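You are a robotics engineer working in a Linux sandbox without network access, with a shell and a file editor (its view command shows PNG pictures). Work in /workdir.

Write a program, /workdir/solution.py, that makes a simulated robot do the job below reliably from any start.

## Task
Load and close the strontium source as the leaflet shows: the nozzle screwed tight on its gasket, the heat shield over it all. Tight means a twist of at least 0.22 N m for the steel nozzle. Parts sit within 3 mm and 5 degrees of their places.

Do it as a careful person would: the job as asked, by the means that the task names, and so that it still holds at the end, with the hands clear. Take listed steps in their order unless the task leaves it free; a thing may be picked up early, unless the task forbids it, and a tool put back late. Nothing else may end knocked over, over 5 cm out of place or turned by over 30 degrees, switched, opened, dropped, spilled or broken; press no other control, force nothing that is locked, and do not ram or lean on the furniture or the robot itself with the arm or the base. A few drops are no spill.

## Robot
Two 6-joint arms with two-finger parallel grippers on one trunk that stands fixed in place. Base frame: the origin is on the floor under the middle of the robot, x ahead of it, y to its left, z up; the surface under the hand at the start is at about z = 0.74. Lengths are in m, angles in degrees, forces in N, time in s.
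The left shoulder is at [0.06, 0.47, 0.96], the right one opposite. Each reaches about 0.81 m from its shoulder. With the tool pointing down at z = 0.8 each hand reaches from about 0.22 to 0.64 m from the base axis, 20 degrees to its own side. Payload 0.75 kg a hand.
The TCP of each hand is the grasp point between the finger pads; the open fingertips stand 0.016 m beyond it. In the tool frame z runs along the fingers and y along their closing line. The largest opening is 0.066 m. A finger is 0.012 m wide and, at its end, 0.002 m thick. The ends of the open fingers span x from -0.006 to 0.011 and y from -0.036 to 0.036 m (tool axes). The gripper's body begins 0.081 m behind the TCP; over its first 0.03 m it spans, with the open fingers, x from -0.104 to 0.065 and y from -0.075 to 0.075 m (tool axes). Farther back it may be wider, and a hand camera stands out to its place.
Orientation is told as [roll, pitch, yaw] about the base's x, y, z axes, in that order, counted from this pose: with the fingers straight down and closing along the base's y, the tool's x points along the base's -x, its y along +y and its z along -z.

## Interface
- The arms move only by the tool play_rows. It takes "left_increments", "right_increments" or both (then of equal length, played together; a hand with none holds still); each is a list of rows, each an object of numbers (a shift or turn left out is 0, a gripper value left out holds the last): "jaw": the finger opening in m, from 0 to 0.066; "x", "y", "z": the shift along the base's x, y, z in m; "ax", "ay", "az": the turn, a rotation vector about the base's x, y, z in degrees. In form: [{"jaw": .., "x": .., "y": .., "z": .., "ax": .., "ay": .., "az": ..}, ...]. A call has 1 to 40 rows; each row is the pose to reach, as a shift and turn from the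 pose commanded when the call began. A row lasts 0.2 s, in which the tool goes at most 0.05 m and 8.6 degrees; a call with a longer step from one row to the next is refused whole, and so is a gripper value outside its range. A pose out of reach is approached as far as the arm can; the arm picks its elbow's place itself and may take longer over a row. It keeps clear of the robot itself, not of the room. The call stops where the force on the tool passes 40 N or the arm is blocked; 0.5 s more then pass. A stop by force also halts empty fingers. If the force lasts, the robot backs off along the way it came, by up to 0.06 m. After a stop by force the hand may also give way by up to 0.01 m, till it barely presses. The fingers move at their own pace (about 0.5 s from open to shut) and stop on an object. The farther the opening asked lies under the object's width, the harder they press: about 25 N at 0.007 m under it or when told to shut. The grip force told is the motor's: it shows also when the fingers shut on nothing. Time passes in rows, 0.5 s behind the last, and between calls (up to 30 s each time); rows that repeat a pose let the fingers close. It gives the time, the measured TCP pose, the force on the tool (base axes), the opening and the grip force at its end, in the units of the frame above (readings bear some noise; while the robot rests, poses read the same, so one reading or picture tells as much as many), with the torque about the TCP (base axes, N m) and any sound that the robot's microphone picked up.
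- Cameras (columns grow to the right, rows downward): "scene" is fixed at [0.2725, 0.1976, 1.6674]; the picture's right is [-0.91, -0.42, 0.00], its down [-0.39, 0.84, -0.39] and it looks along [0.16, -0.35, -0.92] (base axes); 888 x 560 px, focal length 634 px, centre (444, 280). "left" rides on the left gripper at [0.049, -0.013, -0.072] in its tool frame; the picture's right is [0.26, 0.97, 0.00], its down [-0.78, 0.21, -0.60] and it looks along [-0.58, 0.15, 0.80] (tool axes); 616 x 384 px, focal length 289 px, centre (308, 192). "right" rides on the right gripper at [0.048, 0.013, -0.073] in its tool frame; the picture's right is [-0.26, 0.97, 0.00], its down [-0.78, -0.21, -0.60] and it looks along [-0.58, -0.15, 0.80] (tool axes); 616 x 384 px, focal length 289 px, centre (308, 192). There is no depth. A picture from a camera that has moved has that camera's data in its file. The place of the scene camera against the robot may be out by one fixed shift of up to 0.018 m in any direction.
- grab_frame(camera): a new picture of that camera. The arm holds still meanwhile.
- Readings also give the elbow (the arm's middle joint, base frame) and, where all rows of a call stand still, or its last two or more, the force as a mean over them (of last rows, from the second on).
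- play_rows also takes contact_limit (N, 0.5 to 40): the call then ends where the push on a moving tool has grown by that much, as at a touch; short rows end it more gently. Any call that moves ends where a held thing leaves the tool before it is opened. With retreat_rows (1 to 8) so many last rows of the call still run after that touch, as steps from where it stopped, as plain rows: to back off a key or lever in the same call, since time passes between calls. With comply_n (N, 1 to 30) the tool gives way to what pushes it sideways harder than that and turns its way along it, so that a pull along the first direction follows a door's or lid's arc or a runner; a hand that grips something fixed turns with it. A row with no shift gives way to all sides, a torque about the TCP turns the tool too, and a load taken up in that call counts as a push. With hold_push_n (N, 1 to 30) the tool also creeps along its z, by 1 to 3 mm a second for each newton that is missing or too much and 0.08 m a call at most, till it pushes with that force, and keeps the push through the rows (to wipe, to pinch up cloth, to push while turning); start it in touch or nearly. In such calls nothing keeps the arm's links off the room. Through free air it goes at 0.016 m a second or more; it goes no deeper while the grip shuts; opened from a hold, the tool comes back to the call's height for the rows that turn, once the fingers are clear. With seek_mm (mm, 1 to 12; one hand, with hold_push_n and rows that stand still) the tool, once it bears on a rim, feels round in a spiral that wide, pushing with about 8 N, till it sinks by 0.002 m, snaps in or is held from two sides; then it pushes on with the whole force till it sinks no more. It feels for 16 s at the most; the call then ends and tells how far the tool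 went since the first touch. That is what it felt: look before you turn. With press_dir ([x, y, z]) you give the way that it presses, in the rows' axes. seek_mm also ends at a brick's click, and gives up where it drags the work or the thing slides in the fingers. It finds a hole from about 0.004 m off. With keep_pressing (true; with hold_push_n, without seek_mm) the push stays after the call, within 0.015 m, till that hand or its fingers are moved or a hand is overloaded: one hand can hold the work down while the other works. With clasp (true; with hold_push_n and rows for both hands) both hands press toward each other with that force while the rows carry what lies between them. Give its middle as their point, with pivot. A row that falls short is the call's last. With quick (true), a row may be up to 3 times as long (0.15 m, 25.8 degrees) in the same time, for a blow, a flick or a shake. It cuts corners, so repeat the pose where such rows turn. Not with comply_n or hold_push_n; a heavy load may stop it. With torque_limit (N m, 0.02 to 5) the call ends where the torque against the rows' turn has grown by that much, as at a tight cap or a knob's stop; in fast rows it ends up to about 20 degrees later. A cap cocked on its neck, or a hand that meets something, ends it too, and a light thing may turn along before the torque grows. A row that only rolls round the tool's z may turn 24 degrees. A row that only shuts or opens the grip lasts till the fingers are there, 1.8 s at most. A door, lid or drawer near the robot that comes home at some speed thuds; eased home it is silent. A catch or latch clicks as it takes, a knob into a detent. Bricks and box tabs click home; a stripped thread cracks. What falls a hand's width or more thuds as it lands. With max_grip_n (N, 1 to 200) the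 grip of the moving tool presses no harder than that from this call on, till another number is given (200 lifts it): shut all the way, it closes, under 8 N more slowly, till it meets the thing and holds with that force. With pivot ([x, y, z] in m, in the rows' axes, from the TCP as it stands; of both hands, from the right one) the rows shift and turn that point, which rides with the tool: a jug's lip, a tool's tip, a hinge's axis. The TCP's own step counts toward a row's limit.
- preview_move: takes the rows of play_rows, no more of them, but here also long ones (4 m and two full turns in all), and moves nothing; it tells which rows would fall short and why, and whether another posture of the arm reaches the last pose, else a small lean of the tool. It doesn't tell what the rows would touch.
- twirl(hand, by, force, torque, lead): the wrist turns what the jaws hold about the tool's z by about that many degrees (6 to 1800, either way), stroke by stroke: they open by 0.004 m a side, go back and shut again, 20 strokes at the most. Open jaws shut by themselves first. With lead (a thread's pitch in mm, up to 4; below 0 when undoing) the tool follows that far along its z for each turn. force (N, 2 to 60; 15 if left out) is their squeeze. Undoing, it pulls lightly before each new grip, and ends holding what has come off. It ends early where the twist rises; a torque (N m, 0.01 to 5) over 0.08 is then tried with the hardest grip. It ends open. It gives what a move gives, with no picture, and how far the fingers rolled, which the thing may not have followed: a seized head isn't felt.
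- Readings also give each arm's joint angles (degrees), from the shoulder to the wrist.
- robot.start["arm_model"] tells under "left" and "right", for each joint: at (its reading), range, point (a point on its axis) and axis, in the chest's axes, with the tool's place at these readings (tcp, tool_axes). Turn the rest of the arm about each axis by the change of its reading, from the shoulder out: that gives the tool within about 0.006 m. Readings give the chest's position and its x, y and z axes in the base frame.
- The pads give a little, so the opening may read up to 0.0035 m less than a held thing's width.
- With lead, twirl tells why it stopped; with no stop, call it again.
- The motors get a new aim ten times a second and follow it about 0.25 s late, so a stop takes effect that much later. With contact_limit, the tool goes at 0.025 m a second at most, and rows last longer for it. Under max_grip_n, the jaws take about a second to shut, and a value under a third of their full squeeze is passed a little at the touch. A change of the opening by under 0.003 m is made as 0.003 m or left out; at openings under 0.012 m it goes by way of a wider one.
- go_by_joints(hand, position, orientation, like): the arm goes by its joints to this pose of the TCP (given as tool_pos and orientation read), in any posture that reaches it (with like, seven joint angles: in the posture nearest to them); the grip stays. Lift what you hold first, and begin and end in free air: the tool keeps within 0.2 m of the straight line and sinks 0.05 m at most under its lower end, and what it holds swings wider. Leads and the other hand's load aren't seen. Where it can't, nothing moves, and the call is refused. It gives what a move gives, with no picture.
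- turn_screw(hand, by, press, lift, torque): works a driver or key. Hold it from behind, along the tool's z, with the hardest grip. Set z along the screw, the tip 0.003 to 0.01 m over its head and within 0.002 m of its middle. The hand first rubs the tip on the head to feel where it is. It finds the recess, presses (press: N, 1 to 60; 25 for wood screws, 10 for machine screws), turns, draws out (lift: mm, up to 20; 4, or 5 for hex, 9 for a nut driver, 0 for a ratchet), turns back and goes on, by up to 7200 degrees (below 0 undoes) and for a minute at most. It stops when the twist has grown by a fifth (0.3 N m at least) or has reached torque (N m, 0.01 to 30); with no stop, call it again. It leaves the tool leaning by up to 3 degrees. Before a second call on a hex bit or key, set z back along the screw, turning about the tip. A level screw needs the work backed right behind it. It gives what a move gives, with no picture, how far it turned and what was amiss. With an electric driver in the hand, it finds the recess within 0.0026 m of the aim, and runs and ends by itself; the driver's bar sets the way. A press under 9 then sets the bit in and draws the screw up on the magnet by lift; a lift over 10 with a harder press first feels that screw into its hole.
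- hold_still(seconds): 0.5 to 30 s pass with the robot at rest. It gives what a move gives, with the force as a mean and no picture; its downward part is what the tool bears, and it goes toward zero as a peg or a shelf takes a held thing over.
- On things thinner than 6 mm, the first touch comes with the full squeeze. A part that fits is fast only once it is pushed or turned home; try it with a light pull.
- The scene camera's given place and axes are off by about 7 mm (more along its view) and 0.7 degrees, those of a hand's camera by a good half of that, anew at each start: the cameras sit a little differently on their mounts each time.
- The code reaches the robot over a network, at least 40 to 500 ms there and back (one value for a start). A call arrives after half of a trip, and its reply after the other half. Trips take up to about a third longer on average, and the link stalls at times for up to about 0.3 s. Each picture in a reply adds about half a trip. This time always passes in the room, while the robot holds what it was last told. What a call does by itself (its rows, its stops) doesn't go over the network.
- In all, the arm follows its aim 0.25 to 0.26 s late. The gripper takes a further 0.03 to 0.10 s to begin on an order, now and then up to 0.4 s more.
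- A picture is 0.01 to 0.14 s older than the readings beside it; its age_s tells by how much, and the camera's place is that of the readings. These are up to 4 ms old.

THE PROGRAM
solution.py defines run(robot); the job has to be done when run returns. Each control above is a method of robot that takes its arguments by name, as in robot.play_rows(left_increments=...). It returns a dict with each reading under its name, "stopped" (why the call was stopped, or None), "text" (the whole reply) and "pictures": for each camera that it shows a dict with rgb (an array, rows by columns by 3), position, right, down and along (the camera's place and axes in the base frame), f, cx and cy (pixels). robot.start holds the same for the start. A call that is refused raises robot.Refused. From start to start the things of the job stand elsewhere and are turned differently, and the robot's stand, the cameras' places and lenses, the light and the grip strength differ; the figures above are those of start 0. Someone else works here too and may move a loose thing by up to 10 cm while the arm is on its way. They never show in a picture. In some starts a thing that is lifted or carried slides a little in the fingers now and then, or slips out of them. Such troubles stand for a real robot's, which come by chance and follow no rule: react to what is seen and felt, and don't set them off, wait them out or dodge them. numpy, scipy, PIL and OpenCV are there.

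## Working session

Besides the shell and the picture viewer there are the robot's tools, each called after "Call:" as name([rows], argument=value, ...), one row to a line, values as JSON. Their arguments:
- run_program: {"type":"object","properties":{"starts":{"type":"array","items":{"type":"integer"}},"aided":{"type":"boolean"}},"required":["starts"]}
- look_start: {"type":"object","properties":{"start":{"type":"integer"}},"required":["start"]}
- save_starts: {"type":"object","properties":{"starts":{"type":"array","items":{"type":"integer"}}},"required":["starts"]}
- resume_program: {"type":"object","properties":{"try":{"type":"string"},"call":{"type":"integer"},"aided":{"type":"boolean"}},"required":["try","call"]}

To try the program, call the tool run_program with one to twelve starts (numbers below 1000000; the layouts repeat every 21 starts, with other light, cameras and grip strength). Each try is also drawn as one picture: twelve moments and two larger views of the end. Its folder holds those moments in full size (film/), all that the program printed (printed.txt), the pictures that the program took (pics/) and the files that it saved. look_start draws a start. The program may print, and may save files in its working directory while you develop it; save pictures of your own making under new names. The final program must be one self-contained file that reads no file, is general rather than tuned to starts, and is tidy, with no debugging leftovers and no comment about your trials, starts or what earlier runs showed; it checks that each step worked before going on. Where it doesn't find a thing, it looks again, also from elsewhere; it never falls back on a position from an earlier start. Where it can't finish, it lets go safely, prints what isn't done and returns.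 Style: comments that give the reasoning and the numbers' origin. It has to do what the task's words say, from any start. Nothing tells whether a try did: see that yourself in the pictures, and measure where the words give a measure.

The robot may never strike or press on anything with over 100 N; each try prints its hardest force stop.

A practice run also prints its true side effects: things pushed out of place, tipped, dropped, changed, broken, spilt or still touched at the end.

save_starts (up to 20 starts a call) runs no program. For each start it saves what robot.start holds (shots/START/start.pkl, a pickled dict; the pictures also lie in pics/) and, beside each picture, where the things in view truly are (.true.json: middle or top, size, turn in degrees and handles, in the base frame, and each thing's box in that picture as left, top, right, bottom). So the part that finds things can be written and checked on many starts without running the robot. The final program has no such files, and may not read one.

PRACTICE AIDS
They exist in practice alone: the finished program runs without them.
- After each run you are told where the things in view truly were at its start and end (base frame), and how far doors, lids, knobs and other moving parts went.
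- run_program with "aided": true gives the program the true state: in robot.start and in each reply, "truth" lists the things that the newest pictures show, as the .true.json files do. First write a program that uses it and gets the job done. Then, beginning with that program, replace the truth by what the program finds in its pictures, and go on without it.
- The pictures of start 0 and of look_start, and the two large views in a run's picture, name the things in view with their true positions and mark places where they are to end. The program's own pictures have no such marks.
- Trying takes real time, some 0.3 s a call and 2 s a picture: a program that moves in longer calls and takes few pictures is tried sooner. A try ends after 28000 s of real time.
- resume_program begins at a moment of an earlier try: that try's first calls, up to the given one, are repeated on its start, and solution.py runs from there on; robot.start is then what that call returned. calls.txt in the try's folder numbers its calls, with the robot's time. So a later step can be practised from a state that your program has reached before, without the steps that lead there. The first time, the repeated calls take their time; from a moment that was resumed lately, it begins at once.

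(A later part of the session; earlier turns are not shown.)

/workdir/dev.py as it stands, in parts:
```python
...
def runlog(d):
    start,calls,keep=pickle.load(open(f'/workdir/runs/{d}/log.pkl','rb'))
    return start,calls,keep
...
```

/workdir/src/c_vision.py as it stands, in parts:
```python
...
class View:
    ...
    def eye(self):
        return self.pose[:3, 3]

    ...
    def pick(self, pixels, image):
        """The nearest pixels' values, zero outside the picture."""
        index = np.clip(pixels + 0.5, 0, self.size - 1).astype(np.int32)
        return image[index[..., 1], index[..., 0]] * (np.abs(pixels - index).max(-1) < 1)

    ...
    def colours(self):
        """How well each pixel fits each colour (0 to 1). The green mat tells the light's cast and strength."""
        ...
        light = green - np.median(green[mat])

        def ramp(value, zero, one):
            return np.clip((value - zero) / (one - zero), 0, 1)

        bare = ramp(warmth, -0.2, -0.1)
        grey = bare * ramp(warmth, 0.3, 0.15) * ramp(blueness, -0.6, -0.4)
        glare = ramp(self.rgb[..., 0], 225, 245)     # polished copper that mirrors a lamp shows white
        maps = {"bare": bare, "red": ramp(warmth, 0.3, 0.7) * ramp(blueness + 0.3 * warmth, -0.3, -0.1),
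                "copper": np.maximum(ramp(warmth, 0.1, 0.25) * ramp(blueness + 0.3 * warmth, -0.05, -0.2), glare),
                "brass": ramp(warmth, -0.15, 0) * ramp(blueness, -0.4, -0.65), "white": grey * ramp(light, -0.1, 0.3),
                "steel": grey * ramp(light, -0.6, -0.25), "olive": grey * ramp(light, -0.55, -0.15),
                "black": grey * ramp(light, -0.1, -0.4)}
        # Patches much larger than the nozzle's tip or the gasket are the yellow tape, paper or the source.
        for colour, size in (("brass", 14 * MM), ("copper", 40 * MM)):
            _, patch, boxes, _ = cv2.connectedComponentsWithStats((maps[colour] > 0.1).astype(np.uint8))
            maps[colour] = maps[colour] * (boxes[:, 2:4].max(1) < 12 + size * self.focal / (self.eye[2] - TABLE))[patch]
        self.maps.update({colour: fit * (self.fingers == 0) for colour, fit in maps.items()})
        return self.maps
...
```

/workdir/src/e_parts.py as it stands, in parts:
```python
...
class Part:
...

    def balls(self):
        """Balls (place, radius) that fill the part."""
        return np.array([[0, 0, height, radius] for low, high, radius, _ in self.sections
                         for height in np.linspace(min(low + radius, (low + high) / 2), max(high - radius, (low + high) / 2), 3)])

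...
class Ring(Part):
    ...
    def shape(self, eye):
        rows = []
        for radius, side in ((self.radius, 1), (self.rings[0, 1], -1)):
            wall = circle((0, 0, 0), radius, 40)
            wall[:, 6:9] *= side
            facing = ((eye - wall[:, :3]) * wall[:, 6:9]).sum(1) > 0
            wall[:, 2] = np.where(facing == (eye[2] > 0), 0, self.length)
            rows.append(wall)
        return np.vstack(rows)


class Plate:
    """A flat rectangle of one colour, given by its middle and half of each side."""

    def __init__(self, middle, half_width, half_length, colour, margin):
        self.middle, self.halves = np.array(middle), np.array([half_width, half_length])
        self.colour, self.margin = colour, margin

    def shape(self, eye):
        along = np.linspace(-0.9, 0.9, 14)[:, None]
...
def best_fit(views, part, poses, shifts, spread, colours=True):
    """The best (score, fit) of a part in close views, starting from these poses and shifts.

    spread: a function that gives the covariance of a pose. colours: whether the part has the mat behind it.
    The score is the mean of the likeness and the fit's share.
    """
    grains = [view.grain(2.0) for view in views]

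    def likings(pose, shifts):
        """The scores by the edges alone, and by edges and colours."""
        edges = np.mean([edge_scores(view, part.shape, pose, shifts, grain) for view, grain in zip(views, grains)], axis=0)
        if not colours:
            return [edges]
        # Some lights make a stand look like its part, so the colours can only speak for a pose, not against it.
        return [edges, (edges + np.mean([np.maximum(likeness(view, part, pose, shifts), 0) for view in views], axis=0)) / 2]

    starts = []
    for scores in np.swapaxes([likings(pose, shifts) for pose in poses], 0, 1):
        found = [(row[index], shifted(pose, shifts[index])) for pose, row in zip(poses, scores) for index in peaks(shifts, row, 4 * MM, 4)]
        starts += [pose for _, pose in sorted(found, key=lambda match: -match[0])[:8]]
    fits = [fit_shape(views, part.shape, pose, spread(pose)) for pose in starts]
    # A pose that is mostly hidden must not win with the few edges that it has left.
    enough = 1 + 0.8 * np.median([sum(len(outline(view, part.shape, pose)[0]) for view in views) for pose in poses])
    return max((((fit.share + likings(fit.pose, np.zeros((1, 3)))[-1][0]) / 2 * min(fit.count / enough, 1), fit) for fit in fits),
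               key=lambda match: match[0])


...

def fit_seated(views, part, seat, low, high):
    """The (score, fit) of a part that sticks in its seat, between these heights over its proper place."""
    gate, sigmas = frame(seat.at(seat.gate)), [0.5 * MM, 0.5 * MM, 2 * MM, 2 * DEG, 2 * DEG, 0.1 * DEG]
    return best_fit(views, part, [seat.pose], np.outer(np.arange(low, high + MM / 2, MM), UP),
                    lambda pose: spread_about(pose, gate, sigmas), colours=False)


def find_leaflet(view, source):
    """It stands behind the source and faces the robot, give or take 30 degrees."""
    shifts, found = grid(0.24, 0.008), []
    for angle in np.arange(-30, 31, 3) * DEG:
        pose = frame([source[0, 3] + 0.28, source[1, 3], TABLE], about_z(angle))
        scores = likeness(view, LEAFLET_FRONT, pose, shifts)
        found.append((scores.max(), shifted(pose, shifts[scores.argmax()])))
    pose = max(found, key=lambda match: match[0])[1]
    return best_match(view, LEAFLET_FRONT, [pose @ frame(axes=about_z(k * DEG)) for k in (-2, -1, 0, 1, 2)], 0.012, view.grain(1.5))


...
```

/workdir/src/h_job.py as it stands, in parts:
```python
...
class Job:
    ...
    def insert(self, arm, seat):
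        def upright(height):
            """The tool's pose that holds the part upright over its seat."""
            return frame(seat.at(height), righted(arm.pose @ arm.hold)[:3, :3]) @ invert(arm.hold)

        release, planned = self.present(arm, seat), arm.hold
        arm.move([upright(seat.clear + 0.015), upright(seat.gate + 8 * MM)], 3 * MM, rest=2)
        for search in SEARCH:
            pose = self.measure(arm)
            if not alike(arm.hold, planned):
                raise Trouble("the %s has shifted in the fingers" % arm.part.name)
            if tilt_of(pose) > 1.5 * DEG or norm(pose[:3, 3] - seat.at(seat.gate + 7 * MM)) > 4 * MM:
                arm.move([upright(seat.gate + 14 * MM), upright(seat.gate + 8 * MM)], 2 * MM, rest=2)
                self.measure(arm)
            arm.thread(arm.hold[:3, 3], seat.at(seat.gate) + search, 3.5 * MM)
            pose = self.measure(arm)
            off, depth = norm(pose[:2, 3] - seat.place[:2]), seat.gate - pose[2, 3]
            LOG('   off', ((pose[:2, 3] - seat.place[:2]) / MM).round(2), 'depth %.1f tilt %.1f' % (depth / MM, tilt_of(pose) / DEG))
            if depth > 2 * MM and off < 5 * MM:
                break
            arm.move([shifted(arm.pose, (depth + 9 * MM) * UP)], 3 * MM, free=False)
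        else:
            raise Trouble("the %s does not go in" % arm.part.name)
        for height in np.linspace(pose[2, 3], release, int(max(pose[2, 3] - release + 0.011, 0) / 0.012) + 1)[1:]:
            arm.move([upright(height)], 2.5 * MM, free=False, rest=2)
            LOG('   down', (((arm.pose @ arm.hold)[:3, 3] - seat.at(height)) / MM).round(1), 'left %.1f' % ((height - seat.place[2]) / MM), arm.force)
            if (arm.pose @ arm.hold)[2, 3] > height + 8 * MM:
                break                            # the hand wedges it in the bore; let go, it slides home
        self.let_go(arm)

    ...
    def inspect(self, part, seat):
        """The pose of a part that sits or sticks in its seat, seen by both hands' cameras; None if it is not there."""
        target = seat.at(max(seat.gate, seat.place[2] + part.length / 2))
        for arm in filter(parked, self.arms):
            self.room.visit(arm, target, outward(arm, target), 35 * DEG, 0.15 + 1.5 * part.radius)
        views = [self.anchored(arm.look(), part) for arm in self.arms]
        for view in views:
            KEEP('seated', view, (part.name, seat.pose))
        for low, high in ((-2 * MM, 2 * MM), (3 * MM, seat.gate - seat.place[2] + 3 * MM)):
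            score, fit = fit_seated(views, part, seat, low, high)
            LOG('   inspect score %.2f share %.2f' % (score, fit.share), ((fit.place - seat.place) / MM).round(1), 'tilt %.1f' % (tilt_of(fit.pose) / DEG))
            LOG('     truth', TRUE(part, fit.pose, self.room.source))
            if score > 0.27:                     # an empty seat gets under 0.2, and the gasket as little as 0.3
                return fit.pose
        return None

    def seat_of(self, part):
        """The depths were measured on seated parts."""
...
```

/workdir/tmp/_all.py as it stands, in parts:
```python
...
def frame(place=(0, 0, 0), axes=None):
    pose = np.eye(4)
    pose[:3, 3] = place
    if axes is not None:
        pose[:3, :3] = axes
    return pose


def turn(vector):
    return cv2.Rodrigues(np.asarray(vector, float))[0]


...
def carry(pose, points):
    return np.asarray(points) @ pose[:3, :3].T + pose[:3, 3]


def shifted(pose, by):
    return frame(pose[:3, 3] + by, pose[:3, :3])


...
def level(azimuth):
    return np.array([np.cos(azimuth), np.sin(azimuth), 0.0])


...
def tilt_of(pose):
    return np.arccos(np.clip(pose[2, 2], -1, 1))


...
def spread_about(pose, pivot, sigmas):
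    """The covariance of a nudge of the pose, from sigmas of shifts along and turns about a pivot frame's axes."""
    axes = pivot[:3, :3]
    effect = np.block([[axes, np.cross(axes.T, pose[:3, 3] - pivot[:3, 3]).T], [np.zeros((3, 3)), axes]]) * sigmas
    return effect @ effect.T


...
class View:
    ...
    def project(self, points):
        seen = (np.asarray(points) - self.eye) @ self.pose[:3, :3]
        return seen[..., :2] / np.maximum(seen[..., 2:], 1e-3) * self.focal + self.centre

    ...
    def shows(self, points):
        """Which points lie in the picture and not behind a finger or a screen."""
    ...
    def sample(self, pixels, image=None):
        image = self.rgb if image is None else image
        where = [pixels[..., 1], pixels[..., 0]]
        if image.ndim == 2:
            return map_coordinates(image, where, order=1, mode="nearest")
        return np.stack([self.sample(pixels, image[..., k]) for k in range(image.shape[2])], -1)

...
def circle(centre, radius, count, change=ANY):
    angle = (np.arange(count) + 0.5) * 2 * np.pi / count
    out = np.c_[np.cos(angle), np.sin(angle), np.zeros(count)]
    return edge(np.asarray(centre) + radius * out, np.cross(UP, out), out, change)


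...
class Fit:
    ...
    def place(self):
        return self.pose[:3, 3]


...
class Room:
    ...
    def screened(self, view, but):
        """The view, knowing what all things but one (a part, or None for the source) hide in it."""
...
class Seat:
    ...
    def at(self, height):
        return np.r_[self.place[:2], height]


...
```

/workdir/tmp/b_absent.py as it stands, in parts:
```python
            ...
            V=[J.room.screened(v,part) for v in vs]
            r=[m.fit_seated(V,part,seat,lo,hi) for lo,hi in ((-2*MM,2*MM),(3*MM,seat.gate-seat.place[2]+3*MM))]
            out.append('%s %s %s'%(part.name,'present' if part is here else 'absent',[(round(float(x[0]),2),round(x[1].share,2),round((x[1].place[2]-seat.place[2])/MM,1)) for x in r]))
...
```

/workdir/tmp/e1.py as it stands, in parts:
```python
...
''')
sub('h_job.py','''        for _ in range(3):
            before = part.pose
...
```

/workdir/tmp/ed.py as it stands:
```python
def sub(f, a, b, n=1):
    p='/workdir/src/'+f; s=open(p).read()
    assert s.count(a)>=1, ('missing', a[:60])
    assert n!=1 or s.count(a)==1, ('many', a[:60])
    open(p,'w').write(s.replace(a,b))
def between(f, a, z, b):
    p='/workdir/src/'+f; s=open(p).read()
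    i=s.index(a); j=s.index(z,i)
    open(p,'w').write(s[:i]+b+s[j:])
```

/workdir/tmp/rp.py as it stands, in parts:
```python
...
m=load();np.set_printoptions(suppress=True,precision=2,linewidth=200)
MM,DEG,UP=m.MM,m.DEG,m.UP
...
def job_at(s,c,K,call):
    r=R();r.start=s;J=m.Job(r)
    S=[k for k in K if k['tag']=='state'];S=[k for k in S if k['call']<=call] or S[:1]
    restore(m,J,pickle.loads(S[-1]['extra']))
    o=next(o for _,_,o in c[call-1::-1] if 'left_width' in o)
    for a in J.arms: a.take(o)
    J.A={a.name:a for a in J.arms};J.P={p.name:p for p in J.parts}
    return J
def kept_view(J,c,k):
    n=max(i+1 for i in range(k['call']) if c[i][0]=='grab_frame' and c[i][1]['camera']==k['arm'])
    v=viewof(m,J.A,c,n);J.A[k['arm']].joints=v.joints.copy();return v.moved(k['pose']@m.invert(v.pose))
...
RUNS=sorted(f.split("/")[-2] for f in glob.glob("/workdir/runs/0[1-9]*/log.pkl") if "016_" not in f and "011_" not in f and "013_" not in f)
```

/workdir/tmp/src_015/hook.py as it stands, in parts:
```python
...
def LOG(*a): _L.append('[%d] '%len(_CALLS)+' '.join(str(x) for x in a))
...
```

View /workdir/tmp/a.png

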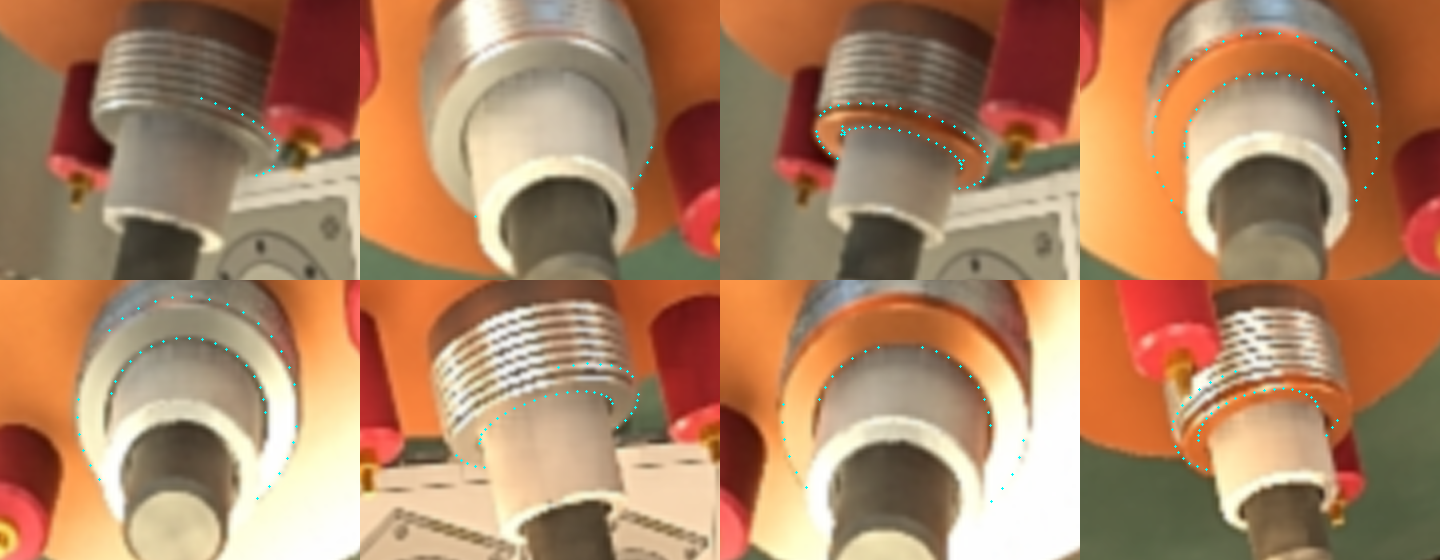

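```bash
cd /workdir/tmp && python3 - <<'E'
from ed import *
sub('h_job.py','''        for low, high in ((-2 * MM, 2 * MM), (3 * MM, seat.gate - seat.place[2] + 3 * MM)):
''','''        # The bare neck has the gasket's outline, so for that part the colour decides.
        if part is self.gasket and part.copper_share(views, seat.pose) > 0.7:
            return seat.pose
        for low, high in ((-2 * MM, 2 * MM), (3 * MM, seat.gate - seat.place[2] + 3 * MM)):
''')
sub('h_job.py','''            if score > 0.27:                     # an empty seat gets under 0.2, and the gasket as little as 0.3
''','''            # A part gets 0.49 or more, an empty seat 0.26 at the most.
            if score > 0.35 and (part is not self.gasket or part.copper_share(views, fit.pose) > 0.5):
''')
sub('e_parts.py','''        return np.vstack(rows)


class Plate:''','''        return np.vstack(rows)

    def copper_share(self, views, pose):
        """How much of its upper face has under half as much blue as red. White glare tells nothing."""
        points = carry(pose, circle(self.length * UP, (self.radius + self.rings[0, 1]) / 2, 48)[:, :3])
        red, green, blue = np.vstack([view.sample(view.project(points[view.shows(points)])) for view in views]).T
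        LOG('      copper', (blue < 0.55 * red).sum(), ((green < 215) | (blue < 0.55 * red)).sum(), len(red))
        return (blue < 0.55 * red).sum() / max(((green < 215) | (blue < 0.55 * red)).sum(), 10)


class Plate:''')
E
cat > b_cu.py <<'E'
from rp import *
m.LOG=print
for run in ['012_start3','014_start11','012_start7']:
    s,c,K=runlog(run)
    S=[k for k in K if k['tag']=='seated']
    for a,b in [(S[i],S[i+1]) for i in range(0,len(S)-1,2)]:
        if a['extra'][0] not in('crucible','slug','gasket'): continue
        J=job_at(s,c,K,b['call']);here=J.P[a['extra'][0]];here.pose=J.seat_of(here).pose
        G=J.gasket;seat=J.seat_of(G)
        V=[J.room.screened(kept_view(J,c,k),G) for k in (a,b)]
        print(run,here.name,[round(G.copper_share(V,m.shifted(seat.pose,z*MM*UP)),2) for z in (0,2,4,8)])
        pts=m.carry(seat.pose,m.circle(G.length*UP,11.4*MM,24)[:,:3])
        for v in V:
            q=v.sample(v.project(pts[v.shows(pts)]));print('   ',(q[:,2]/q[:,0]).round(2),q[:,1].round())
E
python3 b_cu.py; ls ../runs/015_start9/pics | tail -5; grep -n -B1 "inspect" ../runs/015_start9/log.txt | head -40
```

```text
      copper 0 54 66
      copper 2 55 66
      copper 4 54 66
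      copper 7 51 69
012_start3 crucible [np.float64(0.0), np.float64(0.04), np.float64(0.07), np.float64(0.14)]
    [0.99 1.02 1.02 1.01 0.95 0.74 0.73 0.78 0.78 0.78 0.77 0.77 0.76 0.76 0.77 0.76] [254. 254. 255. 255. 246. 153.  96. 103. 108. 108. 130. 182. 201. 207. 210. 217.]
    [0.85 0.87 0.83 0.79 0.77 0.84 0.86 0.86 0.82 0.78 0.76 0.75 0.75 0.78 0.79 0.76 0.77] [ 85.  94. 113. 133. 123. 141. 167. 181. 176. 191. 217. 199. 166. 166. 154. 130. 194.]
      copper 1 66 66
      copper 8 66 66
      copper 16 66 66
      copper 20 68 71
012_start3 slug [np.float64(0.02), np.float64(0.12), np.float64(0.24), np.float64(0.29)]
    [0.82 0.82 0.76 0.74 0.72 0.68 0.7  0.75 0.82 0.87 0.86 0.82 0.75 0.75 0.69 0.58 0.8 ] [179. 181. 147. 135. 117.  91.  77.  85.  94. 109. 116. 138. 124. 127. 101.  66. 136.]
    [0.71 0.73 0.73 0.75 0.74 0.78 0.8  0.8  0.78 0.78 0.78 0.76 0.76 0.75 0.75 0.73 0.72] [126. 118. 117. 116. 113. 113. 122. 134. 151. 176. 197. 198. 203. 200. 192. 181. 191.]
      copper 65 65 66
      copper 46 65 66
      copper 38 66 66
      copper 32 72 72
012_start3 gasket [np.float64(1.0), np.float64(0.71), np.float64(0.58), np.float64(0.44)]
    [0.42 0.36 0.34 0.33 0.32 0.32 0.32 0.33 0.38 0.38 0.38 0.37 0.38 0.36 0.36 0.4  0.64] [107. 101.  99.  98.  97.  90.  81.  78.  77.  78.  84.  93. 119. 122. 126. 133. 155.]
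    [0.32 0.25 0.24 0.23 0.24 0.24 0.25 0.25 0.26 0.26 0.27 0.28 0.29 0.29 0.28 0.28] [ 87.  79.  78.  75.  76.  80.  87.  96. 112. 128. 143. 150. 153. 154. 149. 146.]
      copper 3 40 66
      copper 6 45 66
      copper 8 44 66
      copper 10 41 72
014_start11 crucible [np.float64(0.08), np.float64(0.13), np.float64(0.18), np.float64(0.24)]
    [1.   1.   1.   1.   1.   0.84 0.77 0.79 0.8  0.78 0.79 0.88 1.   1.   1.   0.97] [253. 255. 255. 254. 254. 246. 139. 127. 126. 141. 219. 255. 255. 254. 254. 255.]
    [0.6  0.56 0.5  0.62 0.65 0.66 0.66 0.66 0.65 0.66 0.63 0.64 0.64 0.6  0.62 0.63 0.66] [108. 119.  95. 135. 139. 138. 131. 129. 156. 189. 180. 205. 209. 160. 153. 153. 151.]
      copper 0 47 65
      copper 0 46 66
      copper 0 45 67
      copper 6 49 72
014_start11 slug [np.float64(0.0), np.float64(0.0), np.float64(0.0), np.float64(0.12)]
    [0.92 1.   1.   0.99 0.89 0.78 0.78 0.78 0.78 0.79 0.79 0.79 0.78 0.79 0.8  0.8  0.86] [253. 255. 254. 255. 255. 227. 183. 158. 137. 137. 151. 172. 203. 226. 236. 244. 248.]
    [0.66 0.65 0.69 0.66 0.66 0.65 0.7  0.71 0.71 0.68 0.66 0.65 0.64 0.66 0.66 0.67 0.68] [105.  84. 121. 124. 120. 105. 127. 147. 163. 161. 181. 202. 183. 180. 180. 188. 196.]
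      copper 52 53 66
      copper 47 51 66
      copper 28 53 66
      copper 17 49 72
014_start11 gasket [np.float64(0.98), np.float64(0.92), np.float64(0.53), np.float64(0.35)]
    [0.99 0.99 0.95 0.84 0.58 0.34 0.27 0.26 0.27 0.26 0.28 0.33 0.43 0.53 0.58 0.66] [255. 255. 254. 254. 215. 163. 112.  93.  96. 103. 137. 161. 185. 205. 217. 220.]
    [0.25 0.52 0.26 0.24 0.23 0.22 0.21 0.22 0.32 0.34 0.26 0.41 0.42 0.25 0.21 0.21 0.22] [109. 130.  89.  90.  92.  90.  89. 102. 118. 124. 127. 152. 142. 119. 110. 108. 105.]
      copper 1 46 66
      copper 4 47 66
      copper 6 47 66
      copper 5 48 81
012_start7 crucible [np.float64(0.02), np.float64(0.09), np.float64(0.13), np.float64(0.1)]
    [0.91 0.94 0.94 0.94 0.91 0.72 0.65 0.66 0.68 0.68 0.69 0.7  0.75 0.84 0.89 0.9 ] [237. 243. 243. 244. 244. 215. 120.  87.  87.  97. 152. 203. 229. 241. 241. 241.]
    [0.59 0.55 0.64 0.68 0.68 0.74 0.76 0.75 0.73 0.71 0.69 0.68 0.68 0.7  0.73 0.72 0.74] [ 85.  96. 104. 106.  95. 106. 101.  99. 117. 152. 178. 176. 153. 155. 152. 120. 171.]
111-[65]       anchor right kept share 0.72 n 149 [ 0.23  0.19 -0.17  0.01  0.02  0.03]
112:[65]    inspect score 0.54 share 0.61 [-0.1  0.3  0.2] tilt 1.0
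--
175-[117]       anchor right kept share 0.80 n 133 [ 0.2   0.12  0.23  0.05 -0.08  0.05]
176:[117]    inspect score 0.59 share 0.74 [0.1 0.5 0.4] tilt 0.8
--
236-[165]       anchor right  share 0.80 n 96 [ 0.14 -0.21  0.07  0.05 -0.01 -0.03]
237:[165]    inspect score 0.70 share 0.85 [ 0.3 -0.3 -0.3] tilt 0.4
--
293-[210]       anchor right kept share 0.82 n 92 [ 0.16  0.1   0.02  0.03  0.03 -0.01]
294:[210]    inspect score 0.53 share 0.65 [-0.  -0.   0.9] tilt 0.6
--
376-[279]       anchor right kept share 0.86 n 81 [-0.1  -0.06 -0.01  0.03  0.09 -0.01]
377:[279]    inspect score 0.32 share 0.42 [-0.1  0.2 -0.2] tilt 1.7
378-[279]      truth c [0.475, 0.114, 0.839] z [0.829, 0.848] tilt 28 yaw -84.0 minus fit [-1.9  3.2 10.9]
379:[279]    inspect score 0.34 share 0.48 [-0.1 -0.1  0.5] tilt 1.1
--
398-[305]       anchor right  share 0.77 n 66 [-0.15  0.06 -0.07 -0.08  0.32  0.2 ]
399:[305]    inspect score 0.36 share 0.50 [0.2 0.3 0.2] tilt 0.7
--
464-[354]       anchor right  share 0.89 n 19 [-0.14  0.16  0.54  0.07  0.08  0.02]
465:[354]    inspect score 0.58 share 0.82 [ 0.  -0.1  0.5] tilt 0.3
--
655-[585]       anchor right  share 0.93 n 54 [-0.04 -0.05  0.06  0.05 -0.    0.  ]
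656:[585]    inspect score 0.61 share 0.80 [-0.   0.2 -0.3] tilt 0.7
--
735-[648]       anchor right kept share 0.87 n 30 [ 0.03  0.3  -0.23 -0.24  0.15 -0.03]
736:[648]    inspect score 0.61 share 0.77 [0.4 0.6 0.6] tilt 0.2ls: cannot access '../runs/015_start9/pics': No such file or directory
```

```bash
cd /workdir && sed -n 296,470p runs/015_start9/log.txt | grep -v -E "route|over " | cut -c1-210; ls runs/015_start9 runs/015_start9/*/ | head -40; cat runs/015_start9/printed.txt
```

```text
[210] == gasket
[213]    plan gasket left 23 cost 4.4
[213]       visit left cost 0.00 dist 0.176 lean 15 [-47.  51.  48. -17.  78.  73.]
[215]    sight gasket score 0.74 share 0.72 [-2.  -0.8  1.2]
[215]      truth c [0.403, -0.014, 0.759] z [0.758, 0.76] tilt 0 yaw -87.0 minus fit [-0.6  5.8 -1.1]
[215]    plan gasket left 23 cost 4.3
[217]    sight gasket score 0.70 share 0.55 [0.2 1.1 0. ]
[217]      both score 0.70 share 0.60 [403.8 -19.2 759.8]
[217]      truth c [0.403, -0.014, 0.759] z [0.758, 0.76] tilt 0 yaw -87.0 minus fit [-0.8  5.2 -1.6]
[219]    at grasp [-0.3  2.4 -1.3] [0.3 0.2 0.5]
[220]    at grasp [-0.7 -0.9  0.2] [-0.5 -0.  -0.3]
[221]    gripped 0.0257 28.2
[224]       visit right cost 0.26 dist 0.220 lean 50 [ 48.  28.  90.  48.  20. -55.]
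[226]       anchor right  share 0.78 n 92 [-0.03 -0.13  0.12  0.06  0.07 -0.03]
[227]       anchor left  share 0.73 n 60 [ 0.13  0.52  0.1  -0.04  0.01  0.08]
[227]    held score 0.42 share 0.55 n 128 moved [ 1.33 -0.41 -1.4 ] [ 0.3  3.7 -0.1] force [-9.1  5.9  1.4]
[227]      truth c [0.475, 0.116, 0.877] z [0.875, 0.878] tilt 1 yaw -72.0 minus fit [-2.4  4.4 -0.3]
[229]       anchor right kept share 0.78 n 86 [-0.1   0.03  0.23  0.06  0.05  0.  ]
[230]       anchor left  share 0.72 n 65 [ 0.05  0.57  0.23 -0.06  0.01  0.08]
[230]    held score 0.49 share 0.62 n 118 moved [-0.26 -0.24  1.66] [-1.5 -4.5  0.6] force [ 1.6 -0.8  4.3]
[230]      truth c [0.475, 0.112, 0.85] z [0.847, 0.852] tilt 4 yaw -72.0 minus fit [-3.3  5.4  1.3]
[232]       anchor right kept share 0.81 n 84 [ 0.02 -0.16 -0.08  0.01  0.02 -0.01]
[233]       anchor left  share 0.64 n 74 [-0.05  0.17  0.37 -0.1   0.04  0.04]
[233]       anchor left  share 0.67 n 73 [-0.1   0.23  0.38 -0.33 -0.01  0.08]
[233]    held score 0.53 share 0.75 n 103 moved [ 1.74  0.09 -2.95] [ 1.   1.8 -0.3] force [-2.9  0.1  3.2]
[233]      truth c [0.475, 0.118, 0.85] z [0.848, 0.851] tilt 1 yaw -72.0 minus fit [-0.9  3.4 -0.8]
[273]       anchor right  share 0.84 n 94 [ 0.22 -0.15  0.09  0.02  0.02 -0.05]
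[274]       anchor left  share 0.69 n 70 [-0.19  0.48  0.36 -0.14  0.03  0.07]
[274]    held score 0.45 share 0.59 n 95 moved [ 3.82 -0.65  8.07] [ 1.   0.2 -0.7] force [-5.9  1.4 12. ]
[274]      truth c [0.476, 0.115, 0.838] z [0.828, 0.848] tilt 29 yaw -84.0 minus fit [-0.7  4.5  9.3]
[274]    off [-0.35 -0.12] depth 12.7 tilt 2.6
[278]       anchor left  share 0.84 n 69 [0.05 0.47 0.   0.   0.05 0.06]
[279]       anchor right kept share 0.86 n 81 [-0.1  -0.06 -0.01  0.03  0.09 -0.01]
[279]    inspect score 0.32 share 0.42 [-0.1  0.2 -0.2] tilt 1.7
[279]      truth c [0.475, 0.114, 0.839] z [0.829, 0.848] tilt 28 yaw -84.0 minus fit [-1.9  3.2 10.9]
[279]    inspect score 0.34 share 0.48 [-0.1 -0.1  0.5] tilt 1.1
[279]      truth c [0.475, 0.114, 0.839] z [0.829, 0.848] tilt 28 yaw -84.0 minus fit [-1.9  3.5 10.3]
[287]    survey gasket [420.  67. 758.] tilt 0 score 0.41
[287]       visit left cost 0.00 dist 0.176 lean 15 [-44.  30.  86. -10.  51.  24.]
[289]    sight gasket score 0.49 share 1.00 [ 26.9  13.5 -18.1]
[299] TROUBLE the gasket is not to be found
[301]       visit left cost 0.01 dist 0.170 lean 25 [-32.  22.  88. -22.  53.  48.]
[302]       visit right cost 0.31 dist 0.195 lean 45 [ 62.  35.  75. -31.  29.  48.]
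[304]       anchor left  share 0.75 n 80 [ 0.98 -0.21  0.15 -0.05 -0.11  0.07]
[305]       anchor right  share 0.66 n 67 [-0.25  0.05 -0.18 -0.    0.07  0.03]
[305]       anchor right  share 0.77 n 66 [-0.15  0.06 -0.07 -0.08  0.32  0.2 ]
[305]    inspect score 0.36 share 0.50 [0.2 0.3 0.2] tilt 0.7
[305]      truth c [0.475, 0.114, 0.839] z [0.829, 0.848] tilt 28 yaw -84.0 minus fit [-2.2  3.1 10.6]
[305] == nozzle
[308]    plan nozzle right 45 cost 5.1
[308]       visit right cost 0.00 dist 0.185 lean 15 [ 32.  18. 107.  12.  42. -36.]
[310]    sight nozzle score 0.56 share 0.71 [-40.3   2.3   0.6]
[310]      truth c [0.431, -0.185, 0.757] z [0.74, 0.775] tilt 90 yaw -178.0 minus fit [ 0.3  4.8 -1.1]
[310]    plan nozzle right 82 cost 16.0
[312]    sight nozzle score 0.59 share 0.84 [-0.5  0.8  0.5]
[312]      both score 0.47 share 0.60 [ 408.4 -189.8  757.6]
[312]      truth c [0.431, -0.185, 0.757] z [0.74, 0.775] tilt 90 yaw -178.0 minus fit [ 0.6  4.3 -0.6]
[314]    at grasp [-1.2 -1.4 -0.1] [-0.1 -0.1  0.1]
[315]    gripped 0.0343 27.7
[318]       visit left cost 0.04 dist 0.176 lean 50 [ -54.   16.  117.   79.   32. -109.]
[320]       anchor left  share 0.97 n 63 [ 0.43 -0.29  0.43 -0.06 -0.13 -0.04]
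[321]       anchor right  share 0.00 n 0 [0. 0. 0. 0. 0. 0.]
[321]       anchor right  share 0.00 n 0 [0. 0. 0. 0. 0. 0.]
[321]    held score 0.58 share 0.72 n 249 moved [ 1.27  0.08 -1.56] [ 0.  -0.3 -0. ] force [ -9.  -10.6   3.2]
[321]      truth c [0.473, 0.114, 0.899] z [0.876, 0.922] tilt 2 yaw -92.0 minus fit [-2.1  4.2 -0.1]
[323]       anchor left kept share 0.84 n 70 [ 0.05  0.12 -0.09  0.05 -0.02 -0.01]
[324]       anchor right  share 0.56 n 9 [ 0.31 -0.05  0.67  0.08 -0.02 -0.05]
[324]       anchor right  share 0.78 n 9 [ 4.18 -1.52  1.12  0.31  0.14 -0.67]
[324]    held score 0.47 share 0.61 n 267 moved [ 0.22  0.03 -0.1 ] [-0.   0.6  0. ] force [-12.5 -11.    5.6]
[324]      truth c [0.477, 0.114, 0.863] z [0.841, 0.885] tilt 1 yaw -92.0 minus fit [-2.   3.9 -0.1]
[326]       anchor left kept share 0.87 n 70 [ 0.2  -0.01 -0.15  0.01 -0.04 -0.02]
[327]       anchor right  share 0.83 n 18 [-0.11  0.15  0.41  0.05  0.02  0.02]
[327]       anchor right  share 1.00 n 14 [0.09 0.54 0.38 0.03 0.06 0.01]
[327]    held score 0.51 share 0.68 n 267 moved [-0.26 -0.04  0.16] [ 0.  -0.3 -0.1] force [-10.7 -10.8   3.9]
[327]      truth c [0.473, 0.116, 0.859] z [0.837, 0.881] tilt 1 yaw -92.0 minus fit [-2.2  3.8 -0.1]
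[347]       anchor left kept share 0.89 n 56 [ 0.15 -0.16 -0.17 -0.02  0.01 -0.03]
[348]       anchor right  share 0.86 n 43 [-0.08 -0.27  0.88  0.21  0.29 -0.  ]
[348]    held score 0.54 share 0.73 n 240 moved [-1.91  0.51  3.07] [-0.2 -6.5  1. ] force [5.6 6.1 7.4]
[348]      truth c [0.474, 0.115, 0.847] z [0.824, 0.871] tilt 5 yaw -83.0 minus fit [-1.7  4.7  0. ]
[348]    off [0.34 0.38] depth 4.0 tilt 4.8
[349]    down [ 0.1 -1.7 -1.5] left 0.0 [-10.8 -12.9   6. ]
[353]       anchor left kept share 0.96 n 57 [ 0.02 -0.05  0.04 -0.   -0.02 -0.02]
[354]       anchor right  share 0.89 n 19 [-0.15  0.16  0.48  0.08 -0.02  0.03]
[354]       anchor right  share 0.89 n 19 [-0.14  0.16  0.54  0.07  0.08  0.02]
[354]    inspect score 0.58 share 0.82 [ 0.  -0.1  0.5] tilt 0.3
[354]      truth c [0.475, 0.115, 0.846] z [0.824, 0.868] tilt 0 yaw -80.0 minus fit [-2.   4.3 -0.5]
[356] == tighten left lean 0
runs/015_start9:
calls.txt
film.png
log.txt
printed.txt
solution.py
the gasket is not to be found
The source is loaded and closed.ls: cannot access 'runs/015_start9/*/': No such file or directory
```

```bash
cd /workdir/tmp && python3 - <<'E'
from ed import *
sub('h_job.py','''        # The bare neck has the gasket's outline, so for that part the colour decides.
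        if part is self.gasket and part.copper_share(views, seat.pose) > 0.7:
            return seat.pose
''','')
sub('h_job.py','''            # A part gets 0.49 or more, an empty seat 0.26 at the most.
            if score > 0.35 and (part is not self.gasket or part.copper_share(views, fit.pose) > 0.5):
''','''            if score > 0.35:                     # a part gets 0.49 or more, an empty seat 0.26 at the most
''')
sub('h_job.py','''        for low, high in ((-2 * MM, 2 * MM), (3 * MM,''','''        for low, high in ((-0.5 * MM, 1.5 * MM), (3 * MM,''')
sub('h_job.py','''            if depth > 2 * MM and off < 5 * MM:
''','''            # A part that has caught on the rim swings in the fingers, so its middle may sink all the same.
            if depth > 2 * MM and off < 5 * MM and tilt_of(pose) < 12 * DEG:
''')
between('e_parts.py','    def copper_share(','\n\nclass Plate:','''    def credit(self, views, pose):
        """The steel neck has the same outline, so a pose counts only as far as copper shows there.
        Glare tells nothing either way."""
        points = carry(pose, circle(self.length / 2 * UP, (self.radius + self.rings[0, 1]) / 2, 48)[:, :3])
        orange, glare = (np.concatenate([view.pick(view.project(points[view.shows(points)]), view.colours[colour]) for view in views])
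                         for colour in ("orange", "glare"))
        return np.clip(orange.sum() / max(np.maximum(orange, 1 - glare).sum(), 8) / 0.75, 0, 1)

    def snagged(self):
        """Its attitudes when it may hang on the crucible's rim, which it does at up to 30 degrees."""
        return [np.eye(4)] + [frame(axes=turn(tilt * level(azimuth)))
                              for tilt in (14 * DEG, 28 * DEG) for azimuth in np.arange(0, 360, 20) * DEG]
''')
sub('e_parts.py','''    def balls(self):''','''    def credit(self, views, pose):
        """How far a fit of its outline at this pose is to be believed."""
        return 1

    def snagged(self):
        """Its attitudes when it sticks on the way into its seat."""
        return [np.eye(4)]

    def balls(self):''')
sub('e_parts.py','''    return max((((fit.share + likings(fit.pose, np.zeros((1, 3)))[-1][0]) / 2 * min(fit.count / enough, 1), fit) for fit in fits),
               key=lambda match: match[0])
''','''    scores = [(fit.share + likings(fit.pose, np.zeros((1, 3)))[-1][0]) / 2 * min(fit.count / enough, 1) * part.credit(views, fit.pose)
              for fit in fits]
    return max(scores), fits[np.argmax(scores)]
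''')
between('e_parts.py','def fit_seated(','\n\ndef find_leaflet','''def fit_seated(views, part, seat, low, high):
    """The (score, fit) of a part that sticks in its seat, between these heights over its proper place."""
    middle = (low + high) / 2
    poses = [shifted(seat.pose, middle * UP) @ attitude for attitude in (part.snagged() if low > 0 else [np.eye(4)])]
    gate, sigmas = frame(seat.at(seat.gate)), [0.5 * MM, 0.5 * MM, 2 * MM, 2 * DEG, 2 * DEG, 0.1 * DEG]
    return best_fit(views, part, poses, np.outer(np.arange(low, high + MM / 2, MM) - middle, UP),
                    lambda pose: spread_about(pose, gate, sigmas), colours=False)
''')
sub('c_vision.py','''        maps = {"bare": bare, "red": ramp(warmth, 0.3, 0.7) * ramp(blueness + 0.3 * warmth, -0.3, -0.1),
                "copper": np.maximum(ramp(warmth, 0.1, 0.25) * ramp(blueness + 0.3 * warmth, -0.05, -0.2), glare),
''','''        orange = ramp(warmth, 0.1, 0.25) * ramp(blueness + 0.3 * warmth, -0.05, -0.2)
        maps = {"bare": bare, "red": ramp(warmth, 0.3, 0.7) * ramp(blueness + 0.3 * warmth, -0.3, -0.1),
                "orange": orange, "glare": glare, "copper": np.maximum(orange, glare),
''')
E
cat > b_cu.py <<'E'
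from rp import *
for run in RUNS+['007_start11','007_start14','007_start16','007_start6']:
    s,c,K=runlog(run);out={}
    if not any(k['tag']=='state' for k in K): continue
    for i,k in enumerate(K):
        if k['tag'] in('sight','held','seated') and k['extra'][0]=='gasket' and k['arm']:
            J=job_at(s,c,K,k['call']);G=J.gasket
            v=J.room.screened(kept_view(J,c,k),G)
            pts=m.carry(k['extra'][1],m.circle(G.length/2*UP,11.4*MM,48)[:,:3]);px=v.project(pts[v.shows(pts)])
            o,g=(v.pick(px,v.colours[x]) for x in('orange','glare'))
            print(run,k['tag'],k['call'],k['arm'],'n',len(px),'orange %.1f of %.1f'%(o.sum(),np.maximum(o,1-g).sum()),'credit %.2f'%G.credit([v],k['extra'][1]))
E
python3 b_cu.py; python3 b_absent.py 012_start3 014_start11
```

```text
012_start3 sight 213 right n 48 orange 21.4 of 21.4 credit 1.00
012_start3 sight 215 right n 48 orange 48.0 of 48.0 credit 1.00
012_start3 held 224 left n 29 orange 4.9 of 24.5 credit 0.27
012_start3 held 224 right n 48 orange 41.0 of 48.0 credit 1.00
012_start3 held 227 left n 24 orange 17.9 of 24.0 credit 1.00
012_start3 held 227 right n 41 orange 33.0 of 41.0 credit 1.00
012_start3 held 230 left n 24 orange 18.5 of 24.0 credit 1.00
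012_start3 held 230 right n 48 orange 38.9 of 48.0 credit 1.00
012_start3 held 249 left n 20 orange 16.7 of 20.0 credit 1.00
012_start3 held 249 right n 32 orange 26.0 of 32.0 credit 1.00
012_start3 seated 255 left n 33 orange 31.6 of 32.5 credit 1.00
012_start3 seated 255 right n 33 orange 32.0 of 32.0 credit 1.00
014_start11 sight 229 left n 48 orange 0.0 of 0.0 credit 0.00
014_start11 sight 231 left n 48 orange 48.0 of 48.0 credit 1.00
014_start11 held 241 right n 26 orange 18.6 of 24.5 credit 1.00
014_start11 held 241 left n 48 orange 0.0 of 7.4 credit 0.00
014_start11 held 244 right n 25 orange 21.1 of 24.7 credit 1.00
014_start11 held 244 left n 48 orange 0.0 of 7.9 credit 0.00
014_start11 held 254 right n 16 orange 12.6 of 14.4 credit 1.00
014_start11 held 254 left n 33 orange 5.0 of 12.0 credit 0.56
014_start11 seated 259 left n 33 orange 16.3 of 17.4 credit 1.00
014_start11 seated 259 right n 33 orange 22.7 of 30.2 credit 1.00
012_start3 first heater present [(0.52, (0.58), (0.3)), (0.47, (0.64), (0.5))] | second heater absent [(0.09, (0.17), (2.9)), (0.19, (0.29), (34.6))]
012_start3 second heater present [(0.56, (0.7), (0.6)), (0.49, (0.7), (0.7))] | crucible absent [(0.07, (0.23), (-0.6)), (0.26, (0.38), (34.5))]
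012_start3 crucible present [(0.62, (0.71), (-0.1)), (0.6, (0.73), (-0.0))] | slug absent [(0.04, (0.19), (-0.7)), (0.14, (0.27), (42.8))]
012_start3 slug present [(0.56, (0.77), (1.0)), (0.49, (0.77), (1.1))] | gasket absent [(0.0, (0.79), (-1.9)), (0.03, (0.46), (2.4))]
012_start3 gasket present [(0.61, (0.76), (0.3)), (0.47, (0.58), (2.2))] | nozzle absent [(0.14, (0.26), (-1.0)), (0.12, (0.24), (3.2))]
014_start11 first heater present [(0.59, (0.76), (0.6)), (0.52, (0.76), (0.7))] | second heater absent [(0.11, (0.15), (1.0)), (0.08, (0.17), (3.7))]
014_start11 second heater present [(0.61, (0.75), (0.7)), (0.54, (0.76), (0.7))] | crucible absent [(0.16, (0.27), (-4.1)), (0.18, (0.3), (34.1))]
014_start11 crucible present [(0.63, (0.76), (-0.2)), (0.59, (0.74), (-0.2))] | slug absent [(0.22, (0.3), (-5.0)), (0.16, (0.25), (30.6))]
014_start11 slug present [(0.56, (0.75), (0.8)), (0.49, (0.74), (0.9))] | gasket absent [(0.0, (0.0), (-2.0)), (0.0, (0.45), (0.0))]
014_start11 gasket present [(0.0, (0.59), (-1.4)), (0.3, (0.48), (0.3))] | nozzle absent [(0.08, (0.17), (-2.3)), (0.08, (0.19), (2.4))]
014_start11 nozzle present [(0.55, (0.69), (-0.1)), (0.54, (0.68), (-0.0))] | shield absent [(0.09, (0.16), (0.1)), (0.13, (0.23), (36.4))]
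014_start11 nozzle present [(0.63, (0.82), (-4.3)), (0.27, (0.35), (4.8))] | shield absent [(0.07, (0.11), (-0.3)), (0.1, (0.17), (27.7))]
014_start11 shield present [(0.7, (0.91), (0.9)), (0.7, (0.91), (0.9))]
```

```bash
cd /workdir/tmp && python3 - <<'E'
from ed import *
between('e_parts.py','''        orange, glare = (np.concatenate''','''
    def snagged(self):
        """Its attitudes when it may''','''        orange, dull = (sum(view.pick(view.project(points[view.shows(points)]), view.colours[colour]).sum() for view in views)
                        for colour in ("orange", "dull"))
        return min((orange + 5) / (orange + dull + 5) / 0.75, 1)
''')
sub('c_vision.py','''"orange": orange, "glare": glare, "copper"''','''"orange": orange, "dull": (1 - orange) * ramp(self.rgb[..., 0], 220, 190), "copper"''')
E
sed -i "s/('orange','glare')/('orange','dull')/; s/np.maximum(o,1-g).sum()/g.sum()/" b_cu.py; sed -i 's/(-2\*MM,2\*MM)/(-.5*MM,1.5*MM)/' b_absent.py; python3 b_cu.py; python3 b_absent.py 012_start3 014_start11 | grep -E "gasket|nozzle"; cat b_held.py bh.py mk_held.py; cat b_sight.py
```

```text
012_start3 sight 213 right n 48 orange 21.4 of 0.0 credit 1.00
012_start3 sight 215 right n 48 orange 48.0 of 0.0 credit 1.00
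012_start3 held 224 left n 29 orange 4.9 of 10.8 credit 0.64
012_start3 held 224 right n 48 orange 41.0 of 0.0 credit 1.00
012_start3 held 227 left n 24 orange 17.9 of 3.2 credit 1.00
012_start3 held 227 right n 41 orange 33.0 of 1.0 credit 1.00
012_start3 held 230 left n 24 orange 18.5 of 3.0 credit 1.00
012_start3 held 230 right n 48 orange 38.9 of 3.1 credit 1.00
012_start3 held 249 left n 20 orange 16.7 of 2.7 credit 1.00
012_start3 held 249 right n 32 orange 26.0 of 0.0 credit 1.00
012_start3 seated 255 left n 33 orange 31.6 of 0.8 credit 1.00
012_start3 seated 255 right n 33 orange 32.0 of 0.0 credit 1.00
014_start11 sight 229 left n 48 orange 0.0 of 0.0 credit 1.00
014_start11 sight 231 left n 48 orange 48.0 of 0.0 credit 1.00
014_start11 held 241 right n 26 orange 18.6 of 1.5 credit 1.00
014_start11 held 241 left n 48 orange 0.0 of 0.0 credit 1.00
014_start11 held 244 right n 25 orange 21.1 of 1.8 credit 1.00
014_start11 held 244 left n 48 orange 0.0 of 0.0 credit 1.00
014_start11 held 254 right n 16 orange 12.6 of 0.5 credit 1.00
014_start11 held 254 left n 33 orange 5.0 of 0.0 credit 1.00
014_start11 seated 259 left n 33 orange 16.3 of 0.0 credit 1.00
014_start11 seated 259 right n 33 orange 22.7 of 0.2 credit 1.00
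012_start3 slug present [(0.56, (0.77), (1.0)), (0.49, (0.77), (1.1))] | gasket absent [(0.23, (0.82), (-1.7)), (0.08, (0.57), (-0.5))]
012_start3 gasket present [(0.62, (0.77), (0.3)), (0.47, (0.58), (2.2))] | nozzle absent [(0.14, (0.26), (1.0)), (0.12, (0.24), (3.2))]
014_start11 slug present [(0.56, (0.74), (0.8)), (0.49, (0.74), (0.9))] | gasket absent [(0.41, (0.79), (-1.5)), (0.18, (0.61), (-0.6))]
014_start11 gasket present [(0.63, (0.78), (0.2)), (0.3, (0.48), (0.3))] | nozzle absent [(0.08, (0.17), (-0.2)), (0.08, (0.19), (2.4))]
014_start11 nozzle present [(0.55, (0.69), (-0.1)), (0.54, (0.68), (-0.0))] | shield absent [(0.12, (0.2), (-0.1)), (0.13, (0.23), (36.4))]
014_start11 nozzle present [(0.64, (0.82), (-4.3)), (0.27, (0.35), (4.8))] | shield absent [(0.05, (0.07), (0.2)), (0.1, (0.17), (27.7))]
from rp import *
D=pickle.load(open('held.pkl','rb'));rng=np.random.default_rng(0);half=int(sys.argv[1]);cur=None;out=[]
def err(p,P,x): return m.norm(m.carry(P,p.length/2*UP)-x['centre'])/MM,abs(m.tilt_of(P)/DEG-x['tilt'])
runs=sorted({x['run'] for x in D})[half::2]
for i,x in enumerate(D):
    if x['run'] not in runs or x['tilt']>30 or x['run']=='015_start19': continue
    if cur!=x['run']: cur=x['run'];s,c,K=runlog(cur)
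    J=job_at(s,c,K,x['k'][1]['call']);p=J.P[x['name']];arm=J.A[x['k'][1]['arm']];p.pose=None
    V=[kept_view(J,c,k) for k in x['k']];lined=m.norm(m.gap(V[1].tool,arm.pose))>1e-6
    e0=err(p,x['fit'],x)
    if e0[0]<3 and e0[1]<4: hold=m.invert(arm.pose)@x['fit']
    else: hold=m.invert(arm.pose)@m.frame(x['centre']-p.length/2*UP)
    n=rng.uniform(-1,1,3);h0=hold
    hold=m.frame([n[0]*6*MM,0,n[1]*6*MM])@m.frame(m.PINCH,m.about_y(n[2]*15*DEG))@m.frame(-m.PINCH)@hold
    arm.part,arm.hold=p,hold;V=[J.room.screened(v,p) for v in V]
    W=V[1].moved(m.frame(m.unit(rng.normal(size=3))*3*MM));r=[]
    for f in(lambda:m.fit_held(V,p,h0,2.5*MM,6*DEG),lambda:m.fit_held(V,p,hold,10*MM,24*DEG),lambda:m.fit_held(V,p,hold,2.5*MM,6*DEG)):
        sc,F=f();r.append((sc,*err(p,F.pose,x),F.count))
    out.append((cur,x['k'][1]['call'],p.name.split()[-1],lined,np.array(r)))
pickle.dump(out,open('bh%d.pkl'%half,'wb'))
import pickle,numpy as np
np.set_printoptions(suppress=True,precision=2,linewidth=200)
O=pickle.load(open('bh0.pkl','rb'))+pickle.load(open('bh1.pkl','rb'))
for n in('heater','crucible','slug','gasket','nozzle','shield'):
  for l in(True,False):
    R=np.array([o[4] for o in O if o[2]==n and o[3]==l])
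    if len(R): bad=(R[...,1]>3)|(R[...,2]>3.5);print(n,l,len(R),'bad',bad.sum(0),'err',np.median(R[...,1],0),'score',np.median(R[...,0],0),'min',R[...,0].min(0))
for o in O:
    if ((o[4][:2,1]>3)|(o[4][:2,2]>3.5)).any() or ((o[4][2,1]>3 or o[4][2,2]>3.5) and o[4][2,0]>o[4][1,0]-.03): print(*o[:4],o[4][:3].round(2).tolist())
from rp import *
D=[]
for d in RUNS:
    if not d.startswith(tuple(sys.argv[1:])): continue
    s,c,K=runlog(d);H=[k for k in K if k['tag']=='held']
    for k1,k2 in zip(H[::2],H[1::2]):
        J=job_at(s,c,K,k2['call']);p=J.P[k2['extra'][0]];T=truths(c,k2['call'],p);arm=J.A[k2['arm']]
        if not T: continue
        off=world_off(J);v=kept_view(J,c,k2);pinch=m.carry(arm.pose,m.PINCH)
        t=min(T,key=lambda t:round(m.norm(np.array(t['centre'])-off-pinch),2))
        D.append(dict(run=d,k=(k1,k2),centre=np.array(t['centre'])-off,tilt=t['tilt'],fit=k2['extra'][1],tool=arm.pose,name=p.name))
pickle.dump(D,open('held.pkl','wb'));print(len(D))
from rp import *
rng=np.random.default_rng(1);res={};half=int(sys.argv[1])
for d in RUNS[half::2]:
    s,c,K=runlog(d)
    if not any(k['tag']=='state' for k in K): continue
    seen=[]
    for k in K:
        if k['tag']!='sight' or (len(sys.argv)>2 and k['extra'][0].split()[-1] not in sys.argv[2:]): continue
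        if any(np.abs(k['joints']-j).max()<3*DEG for j in seen): continue
        seen.append(k['joints'])
        J=job_at(s,c,K,k['call']);p=J.P[k['extra'][0]];T=truths(c,k['call'],p);off=world_off(J);P=k['extra'][1]
        t=min(T,key=lambda t:m.norm(np.array(t['centre'])-off-P[:3,3]),default=None)
        if t is None or m.norm(np.array(t['centre'])-off-m.carry(P,p.length/2*UP))>.04: continue
        C=np.array(t['centre'])-off
        G=m.frame(C-p.length/2*UP) if t['tilt']<45 else m.frame(C,m.about_z(t['yaw']*DEG+np.pi)@m.about_y(np.pi/2))@m.frame(-UP*p.length/2)
        if p.handled or (p.name=='gasket' and C[2]<.75): p.handle()
        for q in J.parts:
            if q not in J.seated: q.pose=None
        v=J.room.screened(kept_view(J,c,k),p);t0=time.time()
        sc,f=m.fit_resting([v],p,p.middle(G)+np.r_[rng.uniform(-.014,.014,2),0],.03);t0=time.time()-t0
        e=m.norm(m.carry(f.pose,p.length/2*UP)-C)/MM;a=np.arccos(np.clip(f.pose[:3,2]@G[:3,2],-1,1))/DEG;bad=e>6 or a>10
        away=p.middle(G)+m.level(rng.uniform(0,7))*(.045+2*p.radius)
        res.setdefault(p.name.split()[-1],[]).append((bad,e,a,sc,m.fit_resting([v],p,away,.03)[0],t0))
        if bad: print('BAD',d,k['call'],p.name,'%.1f %.0f score %.2f'%(e,a,sc))
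for k,r in res.items():
    r=np.array(r,float);g=r[r[:,0]==0];print(k,len(r),'bad',int(r[:,0].sum()),'err %.2f max %.1f ang %.1f'%(g[:,1].mean(),g[:,1].max(),g[:,2].max()),'scores',np.sort(g[:,3])[:4],'neg',np.sort(r[:,4])[-3:],'%.1fs'%r[:,5].mean())
```

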